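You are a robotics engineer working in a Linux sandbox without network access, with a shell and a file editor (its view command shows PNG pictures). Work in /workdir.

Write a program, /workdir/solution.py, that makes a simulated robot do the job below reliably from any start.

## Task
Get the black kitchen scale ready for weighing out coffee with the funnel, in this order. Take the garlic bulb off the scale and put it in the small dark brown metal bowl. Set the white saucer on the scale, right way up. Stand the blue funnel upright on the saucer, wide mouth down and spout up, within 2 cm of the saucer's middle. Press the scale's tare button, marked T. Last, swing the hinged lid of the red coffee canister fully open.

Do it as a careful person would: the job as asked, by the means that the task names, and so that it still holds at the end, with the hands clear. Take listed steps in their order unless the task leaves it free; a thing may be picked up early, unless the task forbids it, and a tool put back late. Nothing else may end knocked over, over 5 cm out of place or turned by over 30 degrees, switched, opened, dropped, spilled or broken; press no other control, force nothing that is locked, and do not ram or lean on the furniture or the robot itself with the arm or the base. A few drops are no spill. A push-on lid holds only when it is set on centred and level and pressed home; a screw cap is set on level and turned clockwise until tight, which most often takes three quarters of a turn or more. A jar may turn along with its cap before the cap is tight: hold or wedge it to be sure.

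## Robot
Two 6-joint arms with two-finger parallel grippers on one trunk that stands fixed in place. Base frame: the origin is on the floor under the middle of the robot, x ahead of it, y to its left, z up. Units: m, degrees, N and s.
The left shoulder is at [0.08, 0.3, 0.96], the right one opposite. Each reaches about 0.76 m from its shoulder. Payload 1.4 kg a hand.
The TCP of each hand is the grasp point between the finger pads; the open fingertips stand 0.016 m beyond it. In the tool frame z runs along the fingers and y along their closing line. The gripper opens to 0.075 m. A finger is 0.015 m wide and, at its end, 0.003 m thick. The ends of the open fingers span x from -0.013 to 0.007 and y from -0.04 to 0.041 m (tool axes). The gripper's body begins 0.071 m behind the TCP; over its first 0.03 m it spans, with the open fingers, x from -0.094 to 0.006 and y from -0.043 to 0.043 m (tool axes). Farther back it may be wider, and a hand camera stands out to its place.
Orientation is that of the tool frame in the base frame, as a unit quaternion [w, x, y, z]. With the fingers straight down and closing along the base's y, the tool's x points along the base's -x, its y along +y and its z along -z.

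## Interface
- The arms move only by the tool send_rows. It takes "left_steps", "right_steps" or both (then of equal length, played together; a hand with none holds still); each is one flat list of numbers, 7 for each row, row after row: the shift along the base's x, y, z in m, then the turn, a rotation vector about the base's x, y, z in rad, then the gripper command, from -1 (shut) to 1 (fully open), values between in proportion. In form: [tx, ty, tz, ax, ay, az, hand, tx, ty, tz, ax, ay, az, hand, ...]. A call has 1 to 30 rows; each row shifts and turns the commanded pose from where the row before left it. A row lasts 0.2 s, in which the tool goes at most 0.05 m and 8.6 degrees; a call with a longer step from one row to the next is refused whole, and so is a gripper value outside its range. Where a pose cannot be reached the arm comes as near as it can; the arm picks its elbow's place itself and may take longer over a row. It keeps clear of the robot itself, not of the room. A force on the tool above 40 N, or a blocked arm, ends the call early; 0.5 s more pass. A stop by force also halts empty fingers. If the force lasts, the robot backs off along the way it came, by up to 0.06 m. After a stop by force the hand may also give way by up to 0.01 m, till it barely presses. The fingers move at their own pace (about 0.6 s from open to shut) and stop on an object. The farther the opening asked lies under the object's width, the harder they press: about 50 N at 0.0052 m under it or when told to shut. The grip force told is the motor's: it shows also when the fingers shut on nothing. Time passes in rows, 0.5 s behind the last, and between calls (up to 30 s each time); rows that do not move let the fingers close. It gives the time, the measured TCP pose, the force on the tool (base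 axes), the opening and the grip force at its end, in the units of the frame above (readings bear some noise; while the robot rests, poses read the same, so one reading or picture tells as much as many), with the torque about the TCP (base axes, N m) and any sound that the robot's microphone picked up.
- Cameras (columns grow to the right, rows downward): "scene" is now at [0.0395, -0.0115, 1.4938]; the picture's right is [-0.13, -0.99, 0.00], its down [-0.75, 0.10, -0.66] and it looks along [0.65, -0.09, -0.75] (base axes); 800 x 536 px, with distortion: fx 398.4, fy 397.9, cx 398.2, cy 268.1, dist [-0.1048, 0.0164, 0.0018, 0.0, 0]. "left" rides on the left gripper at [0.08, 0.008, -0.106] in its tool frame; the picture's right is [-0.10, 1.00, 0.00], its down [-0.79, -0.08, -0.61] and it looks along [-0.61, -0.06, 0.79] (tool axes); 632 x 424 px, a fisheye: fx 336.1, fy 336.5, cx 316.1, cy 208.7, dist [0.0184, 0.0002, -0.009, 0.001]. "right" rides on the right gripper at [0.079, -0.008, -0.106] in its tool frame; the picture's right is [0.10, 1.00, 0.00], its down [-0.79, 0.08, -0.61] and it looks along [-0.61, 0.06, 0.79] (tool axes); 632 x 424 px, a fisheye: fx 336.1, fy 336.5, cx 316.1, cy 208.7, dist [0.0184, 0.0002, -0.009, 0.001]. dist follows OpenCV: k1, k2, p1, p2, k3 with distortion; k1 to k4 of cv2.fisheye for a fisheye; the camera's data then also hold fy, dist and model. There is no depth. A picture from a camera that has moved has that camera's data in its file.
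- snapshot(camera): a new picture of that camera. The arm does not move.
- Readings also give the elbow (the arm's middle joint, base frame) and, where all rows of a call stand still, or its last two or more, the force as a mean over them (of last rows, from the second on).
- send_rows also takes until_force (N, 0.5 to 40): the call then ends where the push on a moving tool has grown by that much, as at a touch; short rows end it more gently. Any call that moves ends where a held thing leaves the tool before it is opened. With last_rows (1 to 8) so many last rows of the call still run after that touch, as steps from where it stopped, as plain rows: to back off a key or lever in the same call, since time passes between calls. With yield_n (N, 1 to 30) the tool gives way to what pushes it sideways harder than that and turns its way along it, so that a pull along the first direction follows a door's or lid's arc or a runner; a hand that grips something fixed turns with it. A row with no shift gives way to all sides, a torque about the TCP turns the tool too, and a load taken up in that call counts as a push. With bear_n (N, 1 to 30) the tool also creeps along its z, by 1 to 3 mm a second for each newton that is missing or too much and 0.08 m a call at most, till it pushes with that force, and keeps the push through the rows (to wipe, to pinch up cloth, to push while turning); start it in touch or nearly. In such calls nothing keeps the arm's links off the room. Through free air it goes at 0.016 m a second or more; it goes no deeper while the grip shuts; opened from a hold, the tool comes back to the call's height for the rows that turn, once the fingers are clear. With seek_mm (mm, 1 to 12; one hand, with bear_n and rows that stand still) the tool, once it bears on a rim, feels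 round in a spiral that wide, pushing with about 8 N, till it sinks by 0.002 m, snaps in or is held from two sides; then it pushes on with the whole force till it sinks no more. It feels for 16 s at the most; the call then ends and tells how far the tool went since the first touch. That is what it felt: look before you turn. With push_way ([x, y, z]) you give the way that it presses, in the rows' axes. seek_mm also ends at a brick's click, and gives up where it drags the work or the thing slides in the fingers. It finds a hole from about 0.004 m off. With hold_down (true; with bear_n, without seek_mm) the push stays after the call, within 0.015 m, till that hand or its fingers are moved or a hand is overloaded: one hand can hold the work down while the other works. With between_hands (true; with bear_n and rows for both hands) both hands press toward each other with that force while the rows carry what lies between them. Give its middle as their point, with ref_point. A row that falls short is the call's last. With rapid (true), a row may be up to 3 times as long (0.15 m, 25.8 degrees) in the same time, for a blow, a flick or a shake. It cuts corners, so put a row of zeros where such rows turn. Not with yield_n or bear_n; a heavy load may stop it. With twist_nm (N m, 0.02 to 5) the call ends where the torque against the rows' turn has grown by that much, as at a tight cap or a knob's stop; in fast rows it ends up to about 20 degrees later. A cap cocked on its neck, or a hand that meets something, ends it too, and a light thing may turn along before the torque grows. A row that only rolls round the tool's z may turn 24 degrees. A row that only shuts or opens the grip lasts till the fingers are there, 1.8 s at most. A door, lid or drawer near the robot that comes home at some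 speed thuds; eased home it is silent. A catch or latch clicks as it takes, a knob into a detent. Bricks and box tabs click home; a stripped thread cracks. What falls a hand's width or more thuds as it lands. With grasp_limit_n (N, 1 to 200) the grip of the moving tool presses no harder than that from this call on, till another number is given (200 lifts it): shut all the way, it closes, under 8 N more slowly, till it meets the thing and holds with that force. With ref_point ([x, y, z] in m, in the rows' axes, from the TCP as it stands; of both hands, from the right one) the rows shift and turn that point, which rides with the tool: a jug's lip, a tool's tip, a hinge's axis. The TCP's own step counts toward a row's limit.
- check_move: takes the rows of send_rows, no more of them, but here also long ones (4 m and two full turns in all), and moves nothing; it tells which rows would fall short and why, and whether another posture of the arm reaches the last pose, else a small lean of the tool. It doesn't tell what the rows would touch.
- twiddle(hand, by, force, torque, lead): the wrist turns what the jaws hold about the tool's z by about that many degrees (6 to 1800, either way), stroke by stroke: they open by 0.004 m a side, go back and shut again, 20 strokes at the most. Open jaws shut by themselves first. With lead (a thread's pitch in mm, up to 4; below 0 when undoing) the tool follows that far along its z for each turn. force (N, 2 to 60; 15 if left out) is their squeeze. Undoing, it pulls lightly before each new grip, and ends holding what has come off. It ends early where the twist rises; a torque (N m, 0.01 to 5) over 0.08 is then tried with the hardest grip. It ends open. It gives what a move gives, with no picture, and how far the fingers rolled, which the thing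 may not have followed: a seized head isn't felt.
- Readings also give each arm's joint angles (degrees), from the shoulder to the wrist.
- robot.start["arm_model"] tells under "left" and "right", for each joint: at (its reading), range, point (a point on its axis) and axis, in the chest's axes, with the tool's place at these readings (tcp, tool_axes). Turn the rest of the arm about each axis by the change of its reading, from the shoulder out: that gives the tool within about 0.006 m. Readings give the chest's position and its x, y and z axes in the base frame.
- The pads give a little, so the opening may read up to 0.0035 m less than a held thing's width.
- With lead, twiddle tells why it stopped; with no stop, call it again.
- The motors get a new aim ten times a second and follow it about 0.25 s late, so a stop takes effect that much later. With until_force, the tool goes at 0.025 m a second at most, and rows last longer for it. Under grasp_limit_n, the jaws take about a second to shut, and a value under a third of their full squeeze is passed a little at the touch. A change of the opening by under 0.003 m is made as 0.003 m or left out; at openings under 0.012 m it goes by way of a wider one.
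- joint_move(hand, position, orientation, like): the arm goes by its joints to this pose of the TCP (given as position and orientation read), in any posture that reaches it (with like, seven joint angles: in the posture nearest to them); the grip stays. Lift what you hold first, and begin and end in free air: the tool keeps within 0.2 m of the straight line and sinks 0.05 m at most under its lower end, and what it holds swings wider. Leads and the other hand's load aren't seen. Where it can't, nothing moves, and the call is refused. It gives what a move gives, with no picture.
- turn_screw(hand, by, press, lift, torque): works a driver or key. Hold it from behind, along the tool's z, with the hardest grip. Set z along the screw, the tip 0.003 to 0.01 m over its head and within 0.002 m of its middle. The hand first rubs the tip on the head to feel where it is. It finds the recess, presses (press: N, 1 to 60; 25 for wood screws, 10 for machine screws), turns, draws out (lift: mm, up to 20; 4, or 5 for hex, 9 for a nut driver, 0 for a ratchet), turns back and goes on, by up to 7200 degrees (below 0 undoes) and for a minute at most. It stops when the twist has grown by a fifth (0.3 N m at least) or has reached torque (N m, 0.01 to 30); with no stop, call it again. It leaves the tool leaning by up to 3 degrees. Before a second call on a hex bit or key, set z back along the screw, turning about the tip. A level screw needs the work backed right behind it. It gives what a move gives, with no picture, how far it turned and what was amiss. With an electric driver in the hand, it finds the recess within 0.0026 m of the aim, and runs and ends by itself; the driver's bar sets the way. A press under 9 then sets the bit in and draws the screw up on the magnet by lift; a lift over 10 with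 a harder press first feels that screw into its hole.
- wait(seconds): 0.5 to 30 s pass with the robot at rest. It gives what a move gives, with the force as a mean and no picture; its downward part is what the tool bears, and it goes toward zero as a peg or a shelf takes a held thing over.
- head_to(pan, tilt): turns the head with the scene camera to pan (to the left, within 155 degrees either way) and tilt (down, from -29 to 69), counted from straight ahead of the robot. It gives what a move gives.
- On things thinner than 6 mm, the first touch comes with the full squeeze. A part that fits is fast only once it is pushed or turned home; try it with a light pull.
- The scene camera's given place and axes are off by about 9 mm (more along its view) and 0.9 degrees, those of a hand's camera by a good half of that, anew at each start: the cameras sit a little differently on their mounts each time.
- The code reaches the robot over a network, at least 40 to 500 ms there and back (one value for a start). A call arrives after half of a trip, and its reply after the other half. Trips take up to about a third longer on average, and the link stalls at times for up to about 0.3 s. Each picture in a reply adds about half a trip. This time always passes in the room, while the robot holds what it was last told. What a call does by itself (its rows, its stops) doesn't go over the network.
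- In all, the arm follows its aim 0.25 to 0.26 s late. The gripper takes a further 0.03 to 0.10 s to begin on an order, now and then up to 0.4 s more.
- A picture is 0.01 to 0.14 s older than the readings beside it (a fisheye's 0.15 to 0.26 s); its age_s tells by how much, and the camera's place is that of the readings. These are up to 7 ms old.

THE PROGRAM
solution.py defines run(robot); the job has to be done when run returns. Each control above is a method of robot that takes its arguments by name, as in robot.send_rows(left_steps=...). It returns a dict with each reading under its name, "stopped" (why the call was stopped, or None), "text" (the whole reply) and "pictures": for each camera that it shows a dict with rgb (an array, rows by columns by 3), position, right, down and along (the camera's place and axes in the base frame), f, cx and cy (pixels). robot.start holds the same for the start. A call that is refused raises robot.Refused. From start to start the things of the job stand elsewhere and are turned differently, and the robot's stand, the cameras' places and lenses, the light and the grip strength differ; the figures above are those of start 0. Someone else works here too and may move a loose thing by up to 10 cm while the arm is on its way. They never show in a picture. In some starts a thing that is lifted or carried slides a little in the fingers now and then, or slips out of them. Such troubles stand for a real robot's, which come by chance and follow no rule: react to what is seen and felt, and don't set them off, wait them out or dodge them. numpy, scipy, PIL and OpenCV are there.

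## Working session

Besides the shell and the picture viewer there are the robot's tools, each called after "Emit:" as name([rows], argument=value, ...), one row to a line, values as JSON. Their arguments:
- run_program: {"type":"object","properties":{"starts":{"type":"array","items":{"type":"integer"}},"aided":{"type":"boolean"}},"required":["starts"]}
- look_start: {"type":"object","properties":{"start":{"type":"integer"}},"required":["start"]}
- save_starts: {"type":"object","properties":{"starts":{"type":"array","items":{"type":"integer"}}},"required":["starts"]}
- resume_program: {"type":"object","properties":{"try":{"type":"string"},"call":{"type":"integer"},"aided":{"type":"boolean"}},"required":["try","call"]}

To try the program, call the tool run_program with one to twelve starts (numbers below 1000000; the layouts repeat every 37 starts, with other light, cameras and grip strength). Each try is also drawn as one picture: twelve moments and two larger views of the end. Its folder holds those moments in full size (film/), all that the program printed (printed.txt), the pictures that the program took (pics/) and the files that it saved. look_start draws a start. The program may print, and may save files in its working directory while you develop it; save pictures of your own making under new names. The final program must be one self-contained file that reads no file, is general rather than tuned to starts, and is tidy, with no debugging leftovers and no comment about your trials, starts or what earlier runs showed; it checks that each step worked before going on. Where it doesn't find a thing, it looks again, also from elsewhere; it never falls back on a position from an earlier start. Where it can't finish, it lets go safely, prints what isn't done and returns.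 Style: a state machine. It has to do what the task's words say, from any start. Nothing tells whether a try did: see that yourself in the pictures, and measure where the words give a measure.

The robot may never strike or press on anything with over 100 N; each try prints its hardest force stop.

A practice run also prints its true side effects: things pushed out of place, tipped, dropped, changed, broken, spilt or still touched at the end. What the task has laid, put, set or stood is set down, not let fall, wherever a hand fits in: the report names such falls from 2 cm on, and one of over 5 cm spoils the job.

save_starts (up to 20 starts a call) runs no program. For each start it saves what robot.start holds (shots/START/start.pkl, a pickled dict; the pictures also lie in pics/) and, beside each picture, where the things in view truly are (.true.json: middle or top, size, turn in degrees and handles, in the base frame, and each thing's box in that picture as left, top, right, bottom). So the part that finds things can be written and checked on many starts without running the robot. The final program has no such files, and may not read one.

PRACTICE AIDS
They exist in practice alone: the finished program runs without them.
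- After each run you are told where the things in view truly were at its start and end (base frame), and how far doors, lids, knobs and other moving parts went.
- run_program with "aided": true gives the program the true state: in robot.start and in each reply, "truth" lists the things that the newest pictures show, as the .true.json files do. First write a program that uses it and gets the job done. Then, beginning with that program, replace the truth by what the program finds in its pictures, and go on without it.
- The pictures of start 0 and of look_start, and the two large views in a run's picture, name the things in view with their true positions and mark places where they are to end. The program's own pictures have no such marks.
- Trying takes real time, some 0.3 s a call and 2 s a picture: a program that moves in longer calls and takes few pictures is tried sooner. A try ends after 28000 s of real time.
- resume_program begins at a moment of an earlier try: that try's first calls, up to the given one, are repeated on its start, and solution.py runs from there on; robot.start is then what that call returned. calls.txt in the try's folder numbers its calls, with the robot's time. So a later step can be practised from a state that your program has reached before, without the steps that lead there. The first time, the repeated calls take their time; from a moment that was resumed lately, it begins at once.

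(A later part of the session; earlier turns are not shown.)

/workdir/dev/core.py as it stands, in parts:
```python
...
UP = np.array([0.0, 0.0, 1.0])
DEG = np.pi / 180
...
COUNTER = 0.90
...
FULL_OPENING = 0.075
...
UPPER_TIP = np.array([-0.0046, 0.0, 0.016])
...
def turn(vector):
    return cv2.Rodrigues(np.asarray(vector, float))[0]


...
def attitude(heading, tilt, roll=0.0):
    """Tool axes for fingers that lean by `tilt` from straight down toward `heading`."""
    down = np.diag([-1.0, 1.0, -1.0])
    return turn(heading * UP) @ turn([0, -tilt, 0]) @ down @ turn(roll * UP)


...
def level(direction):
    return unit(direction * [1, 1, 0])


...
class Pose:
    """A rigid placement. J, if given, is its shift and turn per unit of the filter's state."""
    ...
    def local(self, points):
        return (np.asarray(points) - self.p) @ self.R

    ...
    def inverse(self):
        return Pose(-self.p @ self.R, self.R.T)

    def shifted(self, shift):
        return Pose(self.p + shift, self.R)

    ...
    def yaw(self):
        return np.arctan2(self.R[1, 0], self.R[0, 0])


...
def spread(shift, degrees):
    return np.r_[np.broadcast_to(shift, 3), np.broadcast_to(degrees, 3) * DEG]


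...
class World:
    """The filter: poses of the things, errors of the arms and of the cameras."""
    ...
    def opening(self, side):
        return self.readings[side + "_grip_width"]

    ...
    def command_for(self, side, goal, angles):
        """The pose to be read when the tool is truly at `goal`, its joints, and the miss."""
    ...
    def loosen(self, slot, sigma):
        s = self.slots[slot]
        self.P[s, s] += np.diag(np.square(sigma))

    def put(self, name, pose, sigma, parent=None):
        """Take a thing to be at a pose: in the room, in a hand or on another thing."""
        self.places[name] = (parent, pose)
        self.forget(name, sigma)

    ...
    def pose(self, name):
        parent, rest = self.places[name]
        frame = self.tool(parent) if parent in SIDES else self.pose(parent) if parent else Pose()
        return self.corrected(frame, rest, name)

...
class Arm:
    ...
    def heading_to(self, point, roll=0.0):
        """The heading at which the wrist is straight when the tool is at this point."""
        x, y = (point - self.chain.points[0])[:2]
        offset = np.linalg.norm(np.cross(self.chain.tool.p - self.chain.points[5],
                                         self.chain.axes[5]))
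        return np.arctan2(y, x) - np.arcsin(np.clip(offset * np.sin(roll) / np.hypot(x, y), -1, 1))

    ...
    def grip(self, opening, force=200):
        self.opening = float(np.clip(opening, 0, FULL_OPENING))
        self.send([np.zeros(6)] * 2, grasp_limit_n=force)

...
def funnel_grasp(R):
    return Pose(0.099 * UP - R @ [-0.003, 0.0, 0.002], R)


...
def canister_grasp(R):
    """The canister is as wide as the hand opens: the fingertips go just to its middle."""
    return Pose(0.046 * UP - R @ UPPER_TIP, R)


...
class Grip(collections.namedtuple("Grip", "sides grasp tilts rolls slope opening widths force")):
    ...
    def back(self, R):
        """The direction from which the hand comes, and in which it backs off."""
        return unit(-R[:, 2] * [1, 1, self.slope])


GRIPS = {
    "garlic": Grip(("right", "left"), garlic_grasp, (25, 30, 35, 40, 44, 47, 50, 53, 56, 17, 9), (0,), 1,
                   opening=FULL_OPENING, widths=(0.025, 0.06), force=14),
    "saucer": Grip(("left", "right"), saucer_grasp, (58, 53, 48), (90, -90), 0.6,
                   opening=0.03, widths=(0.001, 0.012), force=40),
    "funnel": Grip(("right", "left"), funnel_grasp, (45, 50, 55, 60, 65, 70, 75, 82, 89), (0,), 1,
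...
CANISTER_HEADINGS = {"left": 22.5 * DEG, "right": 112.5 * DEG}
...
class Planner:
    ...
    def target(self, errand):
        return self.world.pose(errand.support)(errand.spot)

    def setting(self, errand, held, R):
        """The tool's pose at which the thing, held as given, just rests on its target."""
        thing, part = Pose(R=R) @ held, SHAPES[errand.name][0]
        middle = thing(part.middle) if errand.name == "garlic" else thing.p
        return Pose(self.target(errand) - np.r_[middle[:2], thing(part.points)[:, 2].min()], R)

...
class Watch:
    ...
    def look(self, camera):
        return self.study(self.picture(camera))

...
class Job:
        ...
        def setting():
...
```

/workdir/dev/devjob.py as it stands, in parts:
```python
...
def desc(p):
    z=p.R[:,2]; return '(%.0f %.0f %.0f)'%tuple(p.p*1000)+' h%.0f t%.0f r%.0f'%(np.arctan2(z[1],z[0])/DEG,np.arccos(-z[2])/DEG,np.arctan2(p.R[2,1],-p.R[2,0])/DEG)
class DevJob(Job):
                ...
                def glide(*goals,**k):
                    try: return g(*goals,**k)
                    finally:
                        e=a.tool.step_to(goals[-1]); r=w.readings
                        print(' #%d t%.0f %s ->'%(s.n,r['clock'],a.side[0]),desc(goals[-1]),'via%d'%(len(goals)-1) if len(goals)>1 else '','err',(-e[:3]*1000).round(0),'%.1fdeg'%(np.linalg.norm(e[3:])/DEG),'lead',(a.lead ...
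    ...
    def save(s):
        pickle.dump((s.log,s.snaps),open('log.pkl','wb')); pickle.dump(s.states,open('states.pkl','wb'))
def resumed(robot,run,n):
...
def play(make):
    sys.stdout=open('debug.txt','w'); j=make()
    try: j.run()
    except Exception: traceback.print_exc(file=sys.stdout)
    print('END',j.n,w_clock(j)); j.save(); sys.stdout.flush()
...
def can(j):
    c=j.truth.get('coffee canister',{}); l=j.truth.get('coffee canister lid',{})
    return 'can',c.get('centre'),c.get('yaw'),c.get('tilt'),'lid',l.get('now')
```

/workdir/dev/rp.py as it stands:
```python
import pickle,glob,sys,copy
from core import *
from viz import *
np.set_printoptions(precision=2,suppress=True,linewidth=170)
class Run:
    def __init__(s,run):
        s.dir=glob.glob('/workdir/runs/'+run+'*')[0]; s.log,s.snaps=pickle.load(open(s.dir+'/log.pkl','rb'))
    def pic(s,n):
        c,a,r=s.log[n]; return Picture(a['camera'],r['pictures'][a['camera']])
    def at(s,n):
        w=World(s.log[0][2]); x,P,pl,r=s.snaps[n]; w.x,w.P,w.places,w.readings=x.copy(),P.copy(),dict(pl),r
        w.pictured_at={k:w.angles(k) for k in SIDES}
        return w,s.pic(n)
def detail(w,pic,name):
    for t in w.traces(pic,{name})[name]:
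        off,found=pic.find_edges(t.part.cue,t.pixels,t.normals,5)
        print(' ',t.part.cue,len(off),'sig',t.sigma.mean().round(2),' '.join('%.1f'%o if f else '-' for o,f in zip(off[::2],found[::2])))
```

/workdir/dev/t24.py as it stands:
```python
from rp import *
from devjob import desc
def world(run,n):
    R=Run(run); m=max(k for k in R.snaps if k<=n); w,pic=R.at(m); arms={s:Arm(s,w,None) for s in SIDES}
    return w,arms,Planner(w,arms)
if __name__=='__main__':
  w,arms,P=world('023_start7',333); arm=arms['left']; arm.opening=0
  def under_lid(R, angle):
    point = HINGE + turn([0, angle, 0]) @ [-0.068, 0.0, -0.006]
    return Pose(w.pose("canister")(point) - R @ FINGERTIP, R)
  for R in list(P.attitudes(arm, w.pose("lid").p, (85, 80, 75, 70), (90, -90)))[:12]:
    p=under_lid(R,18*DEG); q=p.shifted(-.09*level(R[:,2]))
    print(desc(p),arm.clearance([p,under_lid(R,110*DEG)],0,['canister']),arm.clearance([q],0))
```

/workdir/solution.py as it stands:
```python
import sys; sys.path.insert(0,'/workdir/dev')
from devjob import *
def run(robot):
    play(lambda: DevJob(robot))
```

View /workdir/pics/m.png

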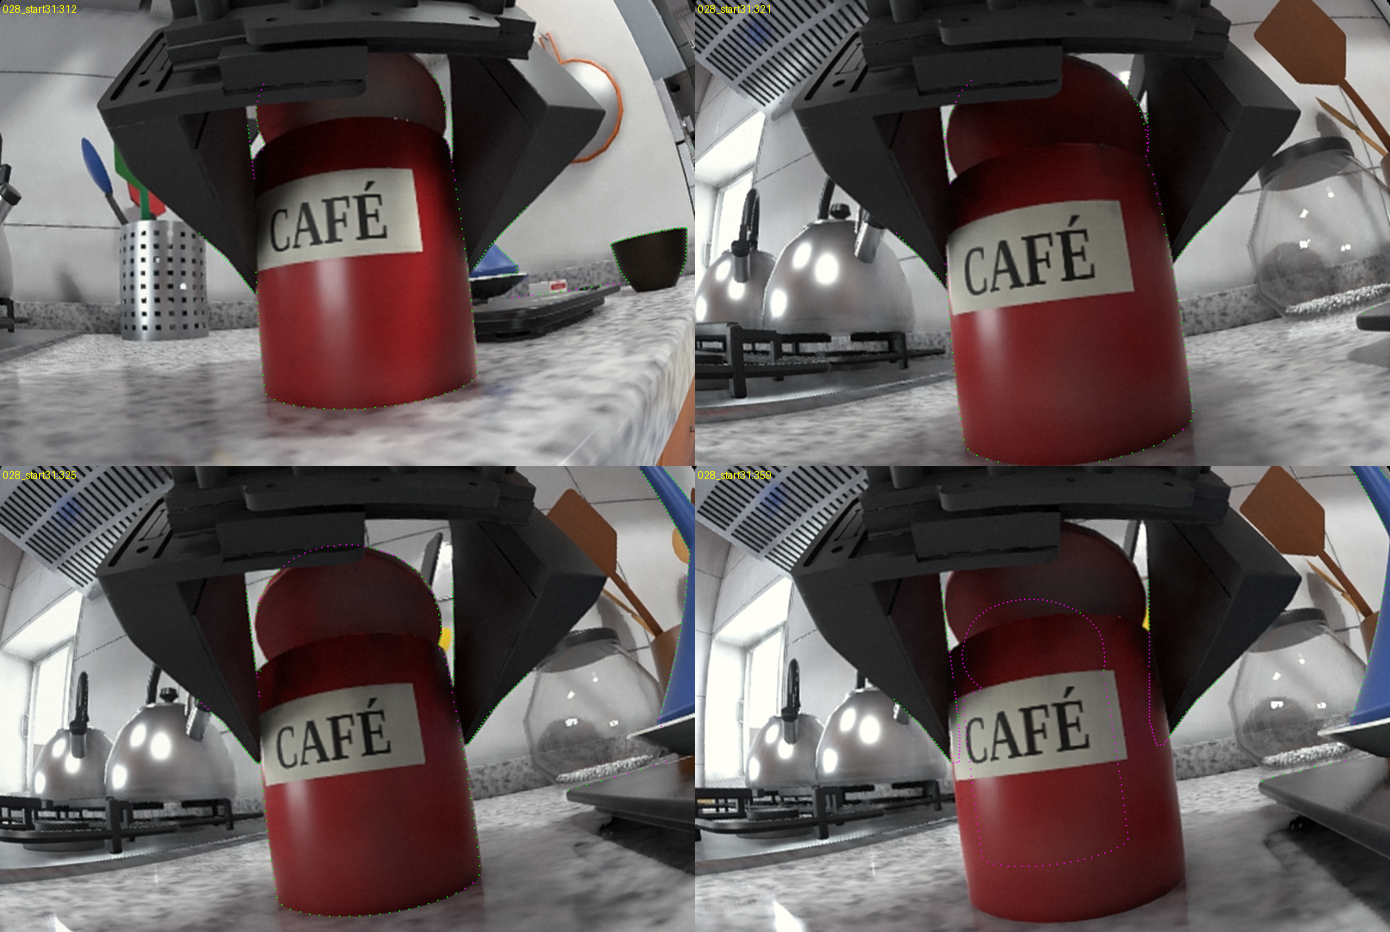

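```bash
cd /workdir/dev && cat > t43.py <<'E'
import sys,glob,os
from rp import *
from devjob import desc
for d in sorted(sum([glob.glob('/workdir/runs/'+p+'*') for p in sys.argv[1:]],[])):
    try: R=Run(os.path.basename(d)) 
    except Exception as e: continue
    R.dir=d; R.log,R.snaps=pickle.load(open(d+'/log.pkl','rb'))
    w=World(R.log[0][2]); out=[]; held=False; prev=None
    for n in sorted(R.snaps):
        if R.log[n][0]!='snapshot': continue
        x,P,pl,r=R.snaps[n]; w.x,w.P,w.places,w.readings=x,P,dict(pl),r
        if 'canister' not in pl: continue
        tool=w.tool('left'); can=w.pose('canister')
        v=(1000*np.dot(tool(UPPER_TIP)-can([0,0,.046]),level(tool.R[:,2])),1000*can.local(tool(UPPER_TIP))[2],w.opening('left')*1000)
        h=pl['canister'][0]=='left'
        if h and not held: out.append('| %.0f,%.0f w%.1f ->'%prev)
        if held and not h: out.append('%.0f,%.0f w%.1f'%prev+' out %.0f'%v[0])
        held=h; prev=v
    print(os.path.basename(d),' '.join(out))
E
python3 t43.py 025 027 028
```

```text
025_start42 | -3,48 w73.7 -> -4,47 w73.7 out -79 | 0,42 w73.7 -> 0,42 w73.7 out -71
025_start43 | -0,47 w73.9 -> -2,49 w73.9 out -66 | -3,42 w73.7 -> -2,42 w73.7 out -80
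025_start46 | 1,45 w73.8 -> -1,46 w73.8 out -70 | 3,48 w74.1 -> 3,48 w74.1 out -73
025_start47 | -4,43 w73.7 -> -4,44 w73.7 out -72 | -2,41 w73.7 -> 10,53 w74.0 out -67
025_start48 | -5,47 w73.9 -> -5,46 w73.9 out -75 | 3,45 w73.9 -> 2,46 w73.9 out -74
025_start49 | -1,46 w73.9 -> -0,47 w73.9 out -70 | 1,44 w73.9 -> 0,44 w73.6 out -73
025_start50 | -2,48 w74.1 -> -4,48 w74.1 out -75 | 3,47 w74.2 -> 2,48 w74.2 out -71
025_start51 | -3,48 w73.8 -> -6,49 w73.8 out -77 | -3,48 w73.9 -> -1,48 w73.9 out -77
025_start56 | -2,50 w74.0 -> -0,49 w74.0 out -72 | 2,46 w74.0 -> 1,46 w74.0 out -75
025_start71 | -1,47 w73.7 -> -3,46 w73.7 out -74 | 2,49 w73.7 -> -6,25 w73.7 out -66
027_start16 | -6,48 w73.7 -> -8,51 w22.0 out -108 | -5,44 w73.7 -> -3,44 w73.7 out -74 | 2,46 w73.9 -> 1,46 w73.9 out -69
027_start17 | -2,47 w73.8 -> -5,47 w73.8 out -77 | 3,47 w74.1 -> 3,47 w74.1 out -69
027_start18 | -3,47 w73.8 -> -5,46 w73.8 out -79 | 1,49 w74.2 -> 2,49 w74.2 out -71
027_start20 | -4,50 w73.8 -> -4,50 w73.8 out -77 | 1,43 w73.8 -> -0,43 w73.8 out -70
027_start21 | 1,45 w73.9 -> 1,45 w73.7 out -68 | 1,41 w73.9 -> 1,41 w73.9 out -70
027_start24 | -2,48 w74.2 -> -1,49 w74.2 out -72 | 3,46 w73.8 -> 3,47 w73.8 out -71
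027_start25 | -4,49 w73.8 -> -5,49 w73.8 out -76 | -1,46 w74.1 -> -2,47 w74.1 out -70
027_start26 | -2,48 w73.9 -> -10,54 w73.9 out -81 | 1,46 w74.2 -> 1,46 w74.2 out -69
027_start27 | -3,47 w74.0 -> -3,47 w74.0 out -66 | 1,47 w73.8 -> -2,48 w73.8 out -73
027_start28 
028_start28 | -1,47 w73.8 -> 1,46 w73.8 out -55 | 3,47 w74.2 -> 2,48 w74.2 out -70
028_start30 | -4,48 w73.9 -> -4,48 w73.8 out -75 | -1,40 w74.1 -> -2,41 w74.1 out -72
028_start31 | -1,48 w73.9 -> -11,55 w73.9 out -78 | 1,46 w73.9 -> 10,61 w74.2 out -6 | -0,44 w73.6 -> 9,59 w74.2 out -60
028_start32 | -4,44 w73.8 -> -2,44 w73.8 out -74 | -1,42 w73.8 -> -2,43 w73.8 out -74
028_start33 | -4,46 w73.8 -> -3,45 w73.8 out -71 | 1,47 w73.8 -> -0,48 w73.8 out -72
028_start35 | 0,45 w74.0 -> 2,45 w74.0 out -65 | 3,46 w74.0 -> 2,47 w74.0 out -69
028_start36 | -1,47 w74.0 -> -0,48 w73.7 out -69 | -3,42 w73.7 -> -4,42 w73.7 out -79
028_start4 | -2,48 w74.0 -> -1,49 w74.0 out -70 | -2,44 w74.0 -> -2,44 w73.7 out -78
```

```bash
cd /workdir/dev && cat > sol_rel.py <<'E'
import sys; sys.path.insert(0,'/workdir/dev')
from devjob import *
RUN,N=open('/workdir/dev/resume.txt').read().split()[:2]; N=int(N)
def run(robot):
    sys.stdout=open('debug.txt','w'); j=resumed(robot,RUN,N); w=j.world; arm=j.arms['left']
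    def tell(s):
        j.watch.look('left'); print(s,can(j),desc(arm.tool))
    try:
        now=w.pose('canister'); rest=Pose([*now.p[:2],COUNTER],turn(now.yaw()*UP))
        w.put('canister',rest,spread([0.004,0.004,0.001],[0.3,0.3,3]))
        tilt=np.arccos(-arm.tool.R[2,2])
        g=rest@canister_grasp(attitude(CANISTER_HEADINGS['left'],63*DEG)); back=GRIPS['canister'].back(g.R)
        arm.grip(FULL_OPENING); tell('open')
        arm.glide(g,pace=0.003,relax=True); w.loosen('canister',spread([0.008,0.008,0],[0,0,5])); tell('seat')
        for d in (0.02,0.04,0.075):
            arm.glide(g.shifted(d*back),pace=0.005); w.loosen('canister',spread([0.008,0.008,0],[0,0,5])); tell('back %.3f'%d)
    except Exception: traceback.print_exc(file=sys.stdout)
    j.save(); sys.stdout.flush()
E
echo "028_start31 355" > resume.txt; cp sol_rel.py ../solution.py; sed -n 354,358p ../runs/028_start31/calls.txt | cut -c1-120
```

```text
354 479.7 s wait
355 479.7 s snapshot
356 481.4 s send_rows
357 483.8 s send_rows
358 484.9 s wait
```

Emit:
resume_program(try="028_start31", call=355, aided=true)

```text
start 31: the program ran to its end; ended at 498 s after 15 calls; force stops 0; side effects: none; picture: runs/029_start31/film.png
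truly, at the start (base frame, m): garlic middle [0.64, -0.088, 0.936], turned 77.0 degrees; copper bowl middle [0.468, -0.268, 0.93], turned -70.0 degrees; saucer middle [0.496, 0.136, 0.911], turned 177.0 degrees; kitchen scale pan top [0.598, -0.05, 0.918], turned -90.0 degrees; funnel middle [0.634, -0.219, 0.962], turned -90.0 degrees; kitchen scale tare button middle [0.494, -0.105, 0.919], slid to -0.0 (shut 0.0, open 0.002); coffee canister lid middle [0.658, 0.15, 0.989], turned to -0.0 degrees (shut 0.0, open 105.0); front right gas knob middle [0.56, 0.5, 0.919], turned to 0.0 degrees (shut 0.0, open 180.0); silicone pot grip middle [0.35, -0.592, 1.051], turned -90.0 degrees; back right gas knob middle [0.56, 0.563, 0.919], turned to 0.0 degrees (shut 0.0, open 180.0); kitchen scale middle [0.58, -0.05, 0.909], turned -90.0 degrees; utensil unit top drawer middle [0.644, -0.265, 0.719], slid to 0.0 (shut 0.0, open 0.43); matches box middle [0.68, -0.39, 0.915], turned -90.0 degrees; coffee canister middle [0.66, 0.15, 0.942], turned -90.0 degrees; back middle gas knob middle [0.56, 0.625, 0.919], turned to 0.0 degrees (shut 0.0, open 180.0); silicone pot grip middle [0.35, -0.676, 1.051], turned -90.0 degrees
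truly, at the end (base frame, m): garlic middle [0.463, -0.268, 0.924], turned 78.0 degrees; copper bowl middle [0.468, -0.268, 0.93], turned -69.0 degrees; saucer middle [0.6, -0.05, 0.929], turned 165.0 degrees; kitchen scale pan top [0.598, -0.05, 0.918], turned -90.0 degrees; funnel middle [0.601, -0.059, 1.001], turned -76.0 degrees; kitchen scale tare button middle [0.494, -0.105, 0.919], slid to -0.0 (shut 0.0, open 0.002); coffee canister lid middle [0.656, 0.15, 1.004], turned to 20.3 degrees (shut 0.0, open 105.0); coffee canister middle [0.655, 0.15, 0.942], turned -94.0 degrees; kitchen scale middle [0.58, -0.05, 0.909], turned -90.0 degrees; spatula middle [0.833, 0.136, 1.039], turned -126.0 degrees; spatula middle [0.842, 0.196, 1.027], turned -141.0 degrees; utensil caddy middle [0.876, 0.167, 0.97], turned -90.0 degrees; silicone pot grip middle [0.35, -0.592, 1.051], turned -90.0 degrees; serving spoon middle [0.886, 0.13, 1.023], turned -147.0 degrees; serving spoon middle [0.889, 0.211, 1.035], turned -156.0 degrees; kettle whistle middle [0.811, 0.366, 1.069], turned to -0.0 degrees (shut 0.0, open 70.0)
truly, parts that move: kitchen scale tare button slides from 0 (shut) to 2 (open) mm: -0 at the start, -0 to 2 on the way, -0 at the end; coffee canister lid turns from 0 (shut) to 105 (open) degrees: -0 at the start, -0 to 28.7 on the way, 20.3 at the end; front right gas knob turns from 0 (shut) to 180 (open) degrees: 0 at the start, 0 to 0 on the way, 0 at the end; back right gas knob turns from 0 (shut) to 180 (open) degrees: 0 at the start, 0 to 0 on the way, 0 at the end; utensil unit top drawer slides from 0 (shut) to 430 (open) mm: 0 at the start, 0 to 0 on the way, 0 at the end; back middle gas knob turns from 0 (shut) to 180 (open) degrees: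 0 at the start, 0 to 0 on the way, 0 at the end; oven function knob turns from 0 (shut) to 120 (open) degrees: 0 at the start, 0 to 0 on the way, 0 at the end; kettle whistle turns from 0 (shut) to 70 (open) degrees: -0 at the start, -0 to -0 on the way, -0 at the end
```

```bash
cd /workdir && cat $(ls -d runs/029*)/debug.txt | sed 's/ sau+([^)]*)//; s/ fun+([^)]*)//; s/ bow+([^)]*)//; s/ sca+([^)]*)//' | cut -c1-150
```

```text
 #356 grip 0.075 0.2 0.075 0.0
 #358 look left  can+(-3 3 0)y-0/-1 lid+26/25 
open ('can', [0.659, 0.145, 0.943], -91.0, 0, 'lid', 25.2) (656 151 962) h25 t64 r3
 #359 t485 l -> (646 147 949) h22 t63 r0  err [ 3.  4. -4.] 0.8deg lead [-3. -4.  4.] w75.0
 #361 look left  can+(-4 1 0)y2/-1 lid+26/20 
seat ('can', [0.659, 0.147, 0.942], -91.0, 0, 'lid', 20.3) (649 150 946) h23 t63 r0
 #362 t488 l -> (628 139 951) h22 t63 r0  err [ 1.  5. -6.] 0.9deg lead [-5. -9. 10.] w75.0
 #364 look left  can+(-4 -1 0)y-2/-4 lid+26/20 
back 0.020 ('can', [0.655, 0.15, 0.942], -94.0, 0, 'lid', 20.3) (629 144 946) h23 t62 r1
 #365 t492 l -> (609 132 954) h22 t63 r0  err [-1.  1. -1.] 0.5deg lead [-3. -9. 10.] w75.0
 #367 look left  can+(-5 -2 0)y-5/-4 lidX26/20 
 #367 search_lid True 0.2s  lid+19/20
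back 0.040 ('can', [0.655, 0.15, 0.942], -94.0, 0, 'lid', 20.3) (608 133 952) h22 t63 r0
 #368 t497 l -> (577 118 958) h22 t63 r0  err [ 1. -2.  2.] 0.4deg lead [-4. -8.  9.] w75.0
 #370 look left  can+(-4 -1 -0)y-9/-4L3/3 lid+19/20 
back 0.075 ('can', [0.655, 0.15, 0.942], -94.0, 0, 'lid', 20.3) (579 118 958) h23 t63 r-0
```

```bash
cd /workdir && grep -B16 -A12 "STOPPED" runs/028_start30/debug.txt | sed 's/ can+([^ ]* [^ ]* [^ ]*//; s/ bow+([^)]*)//; s/ sca+([^)]*)//; s/ lid+[^ ]*//' | cut -c1-140; echo; echo ........; grep -A62 "== the funnel" runs/028_start32/debug.txt | tail -46 | sed 's/ can+([^ ]* [^ ]* [^ ]*//; s/ bow+([^)]*)//; s/ sca+([^)]*)//; s/ lid+[^ ]*//' | cut -c1-140
```

```text
 #53 t73 r -> (230 -300 1050) h0 t22 r0 via1 err [3. 1. 3.] 0.7deg lead [-3. -1. -3.] w59.1
 #54 grip 0.075 0.2 0.075 0.0
 #57 look scene  can+ sca+ sau+(-3 -0 -1) fun+(2 0 -1) 
== the saucer on the scale gib True zero True
 #58 look left  can+ sca+ sau+(-3 -0 -1) fun+(2 0 -1) 
 #59 t82 l -> (356 243 953) h-19 t58 r90 via1 err [1. 1. 1.] 0.3deg lead [-0. -1. -1.] w30.1
 #61 look left  sau+(-2 0 -1) fun+(1 0 -1) 
 #62 t86 l -> (380 234 944) h-19 t58 r90  err [-4.  1. -6.] 1.2deg lead [ 4. -2.  4.] w30.1
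 #63 t87 l -> (380 234 944) h-19 t58 r90  err [ 1. -1.  1.] 0.4deg lead [ 3. -1.  3.] w30.1
 #64 t88 l -> (380 234 944) h-19 t58 r90  err [ 1. -1.  1.] 0.2deg lead [ 2. -1.  2.] w30.1
 #66 look left  sau+(-2 0 -1) fun+(2 0 -1) 
 #67 t91 l -> (402 226 935) h-19 t58 r90  err [-2.  1. -2.] 0.4deg lead [ 5. -2.  4.] w30.1
 #68 t92 l -> (402 226 935) h-19 t58 r90  err [ 1. -1.  2.] 0.4deg lead [ 3. -1.  2.] w30.1
 #69 t93 l -> (402 226 935) h-19 t58 r90  err [ 2. -1.  2.] 0.4deg lead [ 1. -0. -0.] w30.1
 #70 t94 l -> (402 226 935) h-19 t58 r90  err [ 2. -1.  2.] 0.5deg lead [-1.  0. -2.] w30.1
 #72 look left  sau+(-2 0 -1) fun+(2 0 -1) 
 #73 STOPPED stopped in row 4 (left hand): the force on the tool passed its limit at 40 N (the readings are from after the stop); the comman
 #73 t97 l -> (424 218 926) h-19 t58 r90  err [-15.   5.  -1.] 1.0deg lead [0. 0. 0.] w30.0
Setback: the left arm was stopped: stopped in row 4 (left hand): the force on the tool passed its limit at 40 N (the readings are from after
 #75 t101 l -> (343 246 952) h-19 t57 r90  err [ 3. -0.  6.] 0.9deg lead [-3.  0. -6.] w30.1
 #76 t105 l -> (230 300 1050) h0 t22 r0 via1 err [ 0. -0. -2.] 0.2deg lead [-0. -0.  2.] w30.1
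 #77 grip 0.0748 0.0 0.075 0.0
 #80 look scene  can+ sca+ sau+(-2 0 -1) fun+(2 0 -1) 
== the saucer on the scale gib True zero True
 #81 look left  can+ sca+ sau+(-2 0 -1) fun+(1 -0 -1) 
 #82 t115 l -> (358 242 953) h-19 t58 r90 via1 err [-0. -0.  3.] 0.4deg lead [ 0.  0. -3.] w30.0
 #84 look left  sau+(-2 0 -1) fun+(1 -0 -0) 
 #85 t118 l -> (380 234 944) h-19 t58 r90  err [-5.  2. -8.] 0.8deg lead [ 5. -2.  6.] w30.0
 #86 t119 l -> (380 234 944) h-19 t58 r90  err [ 1. -0.  1.] 0.4deg lead [ 3. -1.  4.] w30.0

........
 #116 t176 r -> (574 -312 998) h-1 t50 r0  err [ 0.  0. -2.] 0.3deg lead [-1. -1. -1.] w50.1
 #118 look right  sau+(1 0 -0) fun+(4 -0 -0) bowX(3 -2 1) 
 #119 t179 r -> (574 -312 998) h-1 t50 r0  err [-1. -1. -4.] 0.5deg lead [0. 0. 3.] w50.1
 #120 t180 r -> (574 -312 998) h-1 t50 r0  err [-1.  0. -4.] 0.5deg lead [ 1. -0.  6.] w50.1
 #121 t182 r -> (574 -312 998) h-1 t50 r0  err [-0. -0. -2.] 0.4deg lead [ 1. -0.  8.] w50.1
 #122 t183 r -> (574 -312 998) h-1 t50 r0  err [1. 0. 1.] 0.2deg lead [ 1. -0.  7.] w50.1
 #123 grip 0.075 0.0 0.0171 12.6
 #125 look right  sau+(1 0 -0) fun+(7 1 -0) bowX(3 -2 1) 
 #126 t190 r -> (575 -312 1028) h-1 t50 r0  err [-0. -0. -4.] 0.4deg lead [ 1.  0. 11.] w17.1
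 #128 look right  sau+(1 0 -0) fun+(7 0 0) 
 #129 t198 r -> (587 4 1053) h30 t48 r-0 via1 err [-1. -2. 10.] 1.1deg lead [2. 2. 0.] w17.1
 #131 look right  fun+(4 2 2)L2/1 
 #132 look scene  sau+(1 0 -0) fun+(1 1 1) 
 #133 look right  fun+(2 1 0)L3/1 
 #134 t204 r -> (587 4 1045) h30 t49 r-0  err [2. 1. 4.] 0.8deg lead [ 0.  1. -8.] w17.1
 #135 t205 r -> (587 4 1045) h30 t49 r-0  err [ 2.  0. -8.] 0.7deg lead [-2.  0. -0.] w17.1
 #136 t206 r -> (587 4 1045) h30 t49 r-0  err [-1. -1. -4.] 0.7deg lead [-0.  1.  4.] w17.1
 #137 t208 r -> (587 4 1045) h30 t49 r-0  err [-1.  0.  1.] 0.1deg lead [1. 1. 3.] w17.1
 #139 look right  sau+(1 1 -0) fun+(4 1 4)L2/3 
Setback: the funnel cannot be set down.
 #141 STOPPED stopped in row 6 (right hand): the force on the tool passed its limit at 40 N (the readings are from after the stop); the comm
 #141 t216 r -> (575 -312 1028) h-1 t50 r0 via2 err [-28. 292.  41.] 32.2deg lead [0. 0. 0.] w17.1
Setback: the right arm was stopped: stopped in row 6 (right hand): the force on the tool passed its limit at 40 N (the readings are from aft
 #143 t224 r -> (575 -312 1028) h-1 t50 r0 via1 err [-8.  9. -7.] 3.2deg lead [ -2.  -2. -15.] w17.1
 #146 look scene  can+ sau+(1 1 -0) fun+(8 -5 1)L4/3 
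 #147 look right  sau+(1 1 -0) fun+(6 -4 3)L3/3 
 #148 t236 r -> (588 4 1054) h30 t49 r1 via2 err [ 5. -1. 23.] 4.6deg lead [ -4.   0. -36.] w17.1
 #150 look right  fun+(5 1 3)L2/3 
 #151 look scene  sau+(0 -0 -0) fun+(1 -1 2)L1/3 
 #152 look right  fun+(2 -0 4)L1/3 
 #153 t242 r -> (588 4 1042) h30 t49 r1  err [ 2.  0. -4.] 0.2deg lead [ -2.   1. -10.] w17.1
 #154 t244 r -> (588 4 1042) h30 t49 r1  err [ 1.  0. -2.] 0.2deg lead [-3.  1. -8.] w17.1
 #155 t245 r -> (588 4 1042) h30 t49 r1  err [-2. -1.  5.] 0.1deg lead [ -1.   2. -12.] w17.1
 #156 t246 r -> (588 4 1042) h30 t49 r1  err [-0.  0. -2.] 0.5deg lead [ -1.   1. -10.] w17.1
 #158 look right  sau+(0 -0 -0) fun+(1 1 5)L0/4 
Setback: the funnel cannot be set down.
 #160 t258 r -> (575 -312 1028) h-1 t50 r0 via2 err [-3.  1.  3.] 0.6deg lead [  3.  -0. -14.] w17.1
 #163 look scene  can+ sau+(0 -0 -0) fun+(6 -1 -1)L0/2 
 #164 look right  sau+(0 -0 -0) fun+(5 0 1)L1/2 
 #165 t269 r -> (587 3 1053) h30 t51 r1 via2 err [  1.  -3. -12.] 1.2deg lead [ 1.  3. -0.] w17.1
 #167 look right  fun+(1 1 2)L0/2 
 #168 look scene  sau+(0 -0 -0) fun+(-1 0 2)L1/2 
 #169 look right  fun+(0 1 2)L0/2 
 #170 t275 r -> (588 4 1043) h30 t51 r1  err [ 2. -1.  2.] 0.1deg lead [-1.  2. -8.] w17.1
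 #171 t276 r -> (588 4 1043) h30 t51 r1  err [ 1.  1. -5.] 0.4deg lead [-2.  2. -3.] w17.1
 #172 t277 r -> (588 4 1043) h30 t51 r1  err [-1. -0. -3.] 0.5deg lead [-1.  2.  0.] w17.1
```

```bash
cd /workdir/dev && cat > t44.py <<'E'
from t24 import *
R=Run('028_start30')
for n in (67,70,73,74,75,93,94,95,96):
    c,a,r=R.log[n]; print(n,c,r.get('left_ft_force'),r.get('left_torque'),r.get('left_position'),r.get('left_joint angles'))
print(R.log[73][2]['text'][:700]); print(np.array(R.log[73][1]['left_steps']).reshape(-1,7)*1000)
R=Run('028_start32')
for n in (126,129,134,137,141,143,148,153,160,165):
    c,a,r=R.log[n]; print(n,c,r.get('right_ft_force'),r.get('right_joint angles'))
for n in (99,128,139):
    w,arms,P=world('028_start32',n); arm=arms['right']; e=ERRANDS['funnel'][0]
    print(n,(w.pose('saucer').p*1000).round(), (w.x[w.slots['right']][:6]/DEG).round(1), (w.x[w.slots['right']][12:15]*1000).round(1))
    for tilt in (50,55,60):
        Rr=attitude(arm.heading_to(P.target(e)),tilt*DEG); g=funnel_grasp(Rr); p=P.setting(e,g.inverse(),Rr)
        out=[]
        for q in (p,p.shifted(e.hover),p.shifted(.035*UP)):
            x,y=(q.p-arm.chain.points[0])[:2]
            _,a,miss=w.command_for('right',q,np.array([-np.arctan2(y,x),.3,1.9,0,np.pi/2,0]))
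            out.append((round(a[2]/DEG),round(miss*1000,1)))
        print('  ',desc(p),out)
E
python3 t44.py; grep -n -A3 "== the funnel" ../runs/028_start32/debug.txt | cut -c1-100
```

```text
67 send_rows [-2.8, 0.4, 0.0] [0.06, 0.03, 0.01] [0.4113, 0.2236, 0.9201] [20.4, -11.6, 0.0, 154.9, -18.1, 92.3, -89.0]
70 send_rows [-0.1, -1.1, 1.4] [0.0, 0.06, 0.02] [0.416, 0.2219, 0.9241] [20.4, -11.0, 0.0, 154.1, -18.7, 92.3, -89.2]
73 send_rows [-0.4, -0.4, 0.4] [0.0, 0.02, 0.04] [0.4206, 0.2196, 0.9119] [20.5, -7.3, 0.0, 153.3, -20.2, 92.3, -89.1]
74 wait [-0.3, 0.1, -0.1] [0.0, 0.01, 0.03] [0.4207, 0.2196, 0.912] [20.4, -7.3, 0.0, 153.3, -20.2, 92.3, -89.1]
75 send_rows [2.7, -0.1, 1.2] [0.0, -0.07, -0.01] [0.3581, 0.2439, 0.9452] [20.2, -34.5, 0.0, 160.6, -1.2, 92.1, -89.3]
93 send_rows [-1.5, 0.0, 0.3] [0.02, 0.05, 0.0] [0.4149, 0.2216, 0.9244] [20.4, -11.3, 0.0, 154.3, -18.5, 92.2, -89.4]
94 send_rows [-1.3, -0.2, 1.2] [0.04, 0.03, -0.01] [0.4142, 0.221, 0.9229] [20.5, -11.3, 0.0, 154.3, -18.2, 92.2, -89.3]
95 wait [-1.0, 0.8, 0.6] [0.01, 0.03, -0.05] [0.4142, 0.221, 0.9229] [20.5, -11.3, 0.0, 154.3, -18.2, 92.2, -89.3]
96 snapshot None None None None
clock: 97.2
left_position: [0.4206, 0.2196, 0.9119]
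left_orientation: [0.365, 0.722, 0.521, 0.272]
left_ft_force: [-0.4, -0.4, 0.4]
left_torque: [0.0, 0.02, 0.04]
left_grip_width: 0.03
left_gripper_force: 0.1
left_joint angles: [20.5, -7.3, 0.0, 153.3, -20.2, 92.3, -89.1]
left_elbow: [0.047, 0.305, 1.222]
right_position: [0.2321, -0.3016, 1.0519]
right_orientation: [0.191, 0.015, 0.981, 0.013]
right_ft_force: [-0.1, 0.7, -0.6]
right_torque: [0.0, 0.0, 0.01]
right_grip_width: 0.075
right_gripper_force: 0.0
right_joint angles: [-2.6, -29.2, 0.0, 109.4, 77.7, 87.8, -0.4]
right_elbow: [-0.0491, -0.295, 1.191]
left joints allow a turn about the tool's z of: [20.0, -210.0]
chest position: [-0.0001
[[   6.4   -2.5   -3.7    1.3    2.6   -0.5 -200. ]
 [   6.4   -2.5   -3.7    1.3    2.6   -0.5 -200. ]
 [   6.4   -2.5   -3.7    1.3    2.6   -0.5 -200. ]
 [   0.     0.     0.     0.     0.     0.  -200. ]]
126 send_rows [-0.2, -0.7, -2.1] [-3.6, 16.0, 0.0, 86.7, 21.7, 87.5, 1.2]
129 send_rows [-10.2, -6.1, -7.6] [29.0, 44.1, 0.0, 33.9, 46.1, 88.6, 2.0]
134 send_rows [-9.3, -6.0, -5.0] [29.1, 48.3, 0.0, 28.7, 47.3, 88.8, 2.0]
137 send_rows [-3.9, -1.5, -2.5] [29.1, 47.9, 0.0, 29.6, 47.5, 88.7, 2.3]
141 send_rows [8.0, 5.0, 4.3] [29.0, 43.9, 0.0, 26.9, 59.1, 88.6, 2.2]
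143 send_rows [3.4, -0.1, 3.1] [-1.0, 14.1, 0.0, 89.8, 19.4, 92.2, 1.7]
148 send_rows [-11.4, -6.7, -3.5] [28.7, 44.6, 0.0, 31.5, 43.9, 89.5, 3.3]
153 send_rows [4.0, 1.9, 3.7] [29.0, 47.7, 0.0, 32.1, 44.8, 88.8, 3.7]
160 send_rows [-0.5, 1.6, 1.8] [-3.4, 15.4, 0.0, 86.0, 22.5, 87.4, 2.0]
165 send_rows [-10.6, -6.2, -6.6] [28.4, 42.4, 0.0, 42.2, 39.1, 88.3, 3.4]
99 [590.   5. 918.] [ 0.4 -0.5  1.   4.2  0.4 -2.4] [15.2  6.6 -1.8]
   (587 3 1032) h30 t50 r0 [(50, np.float64(0.0)), (41, np.float64(0.0)), (32, np.float64(0.0))]
   (587 3 1032) h30 t55 r0 [(62, np.float64(0.0)), (56, np.float64(0.0)), (51, np.float64(0.0))]
   (587 3 1032) h30 t60 r0 [(72, np.float64(0.0)), (67, np.float64(0.0)), (63, np.float64(0.0))]
128 [589.   5. 918.] [ 0.6 -0.7  1.3  4.6  0.6 -2.2] [18.3  6.9 -2.8]
   (586 3 1033) h30 t50 r0 [(51, np.float64(0.0)), (42, np.float64(0.0)), (34, np.float64(0.0))]
   (586 3 1032) h30 t55 r0 [(63, np.float64(0.0)), (57, np.float64(0.0)), (52, np.float64(0.0))]
   (587 3 1032) h30 t60 r0 [(73, np.float64(0.0)), (68, np.float64(0.0)), (64, np.float64(0.0))]
139 [589.   5. 918.] [ 0.7  0.2  0.6  5.6  0.1 -2. ] [ 18.5   3.6 -11.5]
   (586 3 1033) h30 t50 r0 [(44, np.float64(0.0)), (31, np.float64(0.1)), (16, np.float64(5.1))]
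   (586 3 1032) h30 t55 r0 [(58, np.float64(0.0)), (51, np.float64(0.0)), (44, np.float64(0.0))]
   (587 3 1032) h30 t60 r0 [(69, np.float64(0.0)), (64, np.float64(0.0)), (59, np.float64(0.0))]
81:== the funnel on the saucer gib True zero False
82- #97 look right  can+(-3 2 0)y1/0 sca+ sau+(2 0 -0) fun+(5 -0 -0) bow+(3 -2 1) lid+0/-0 
83- #98 t154 r -> (517 -311 1046) h-1 t50 r0 via1 err [-3. -0. -0.] 0.3deg lead [4. 0. 0.] w50.1
84- #100 look right  sau+(2 0 -1) fun+(4 -0 -0) bow+(3 -2 1) 
```

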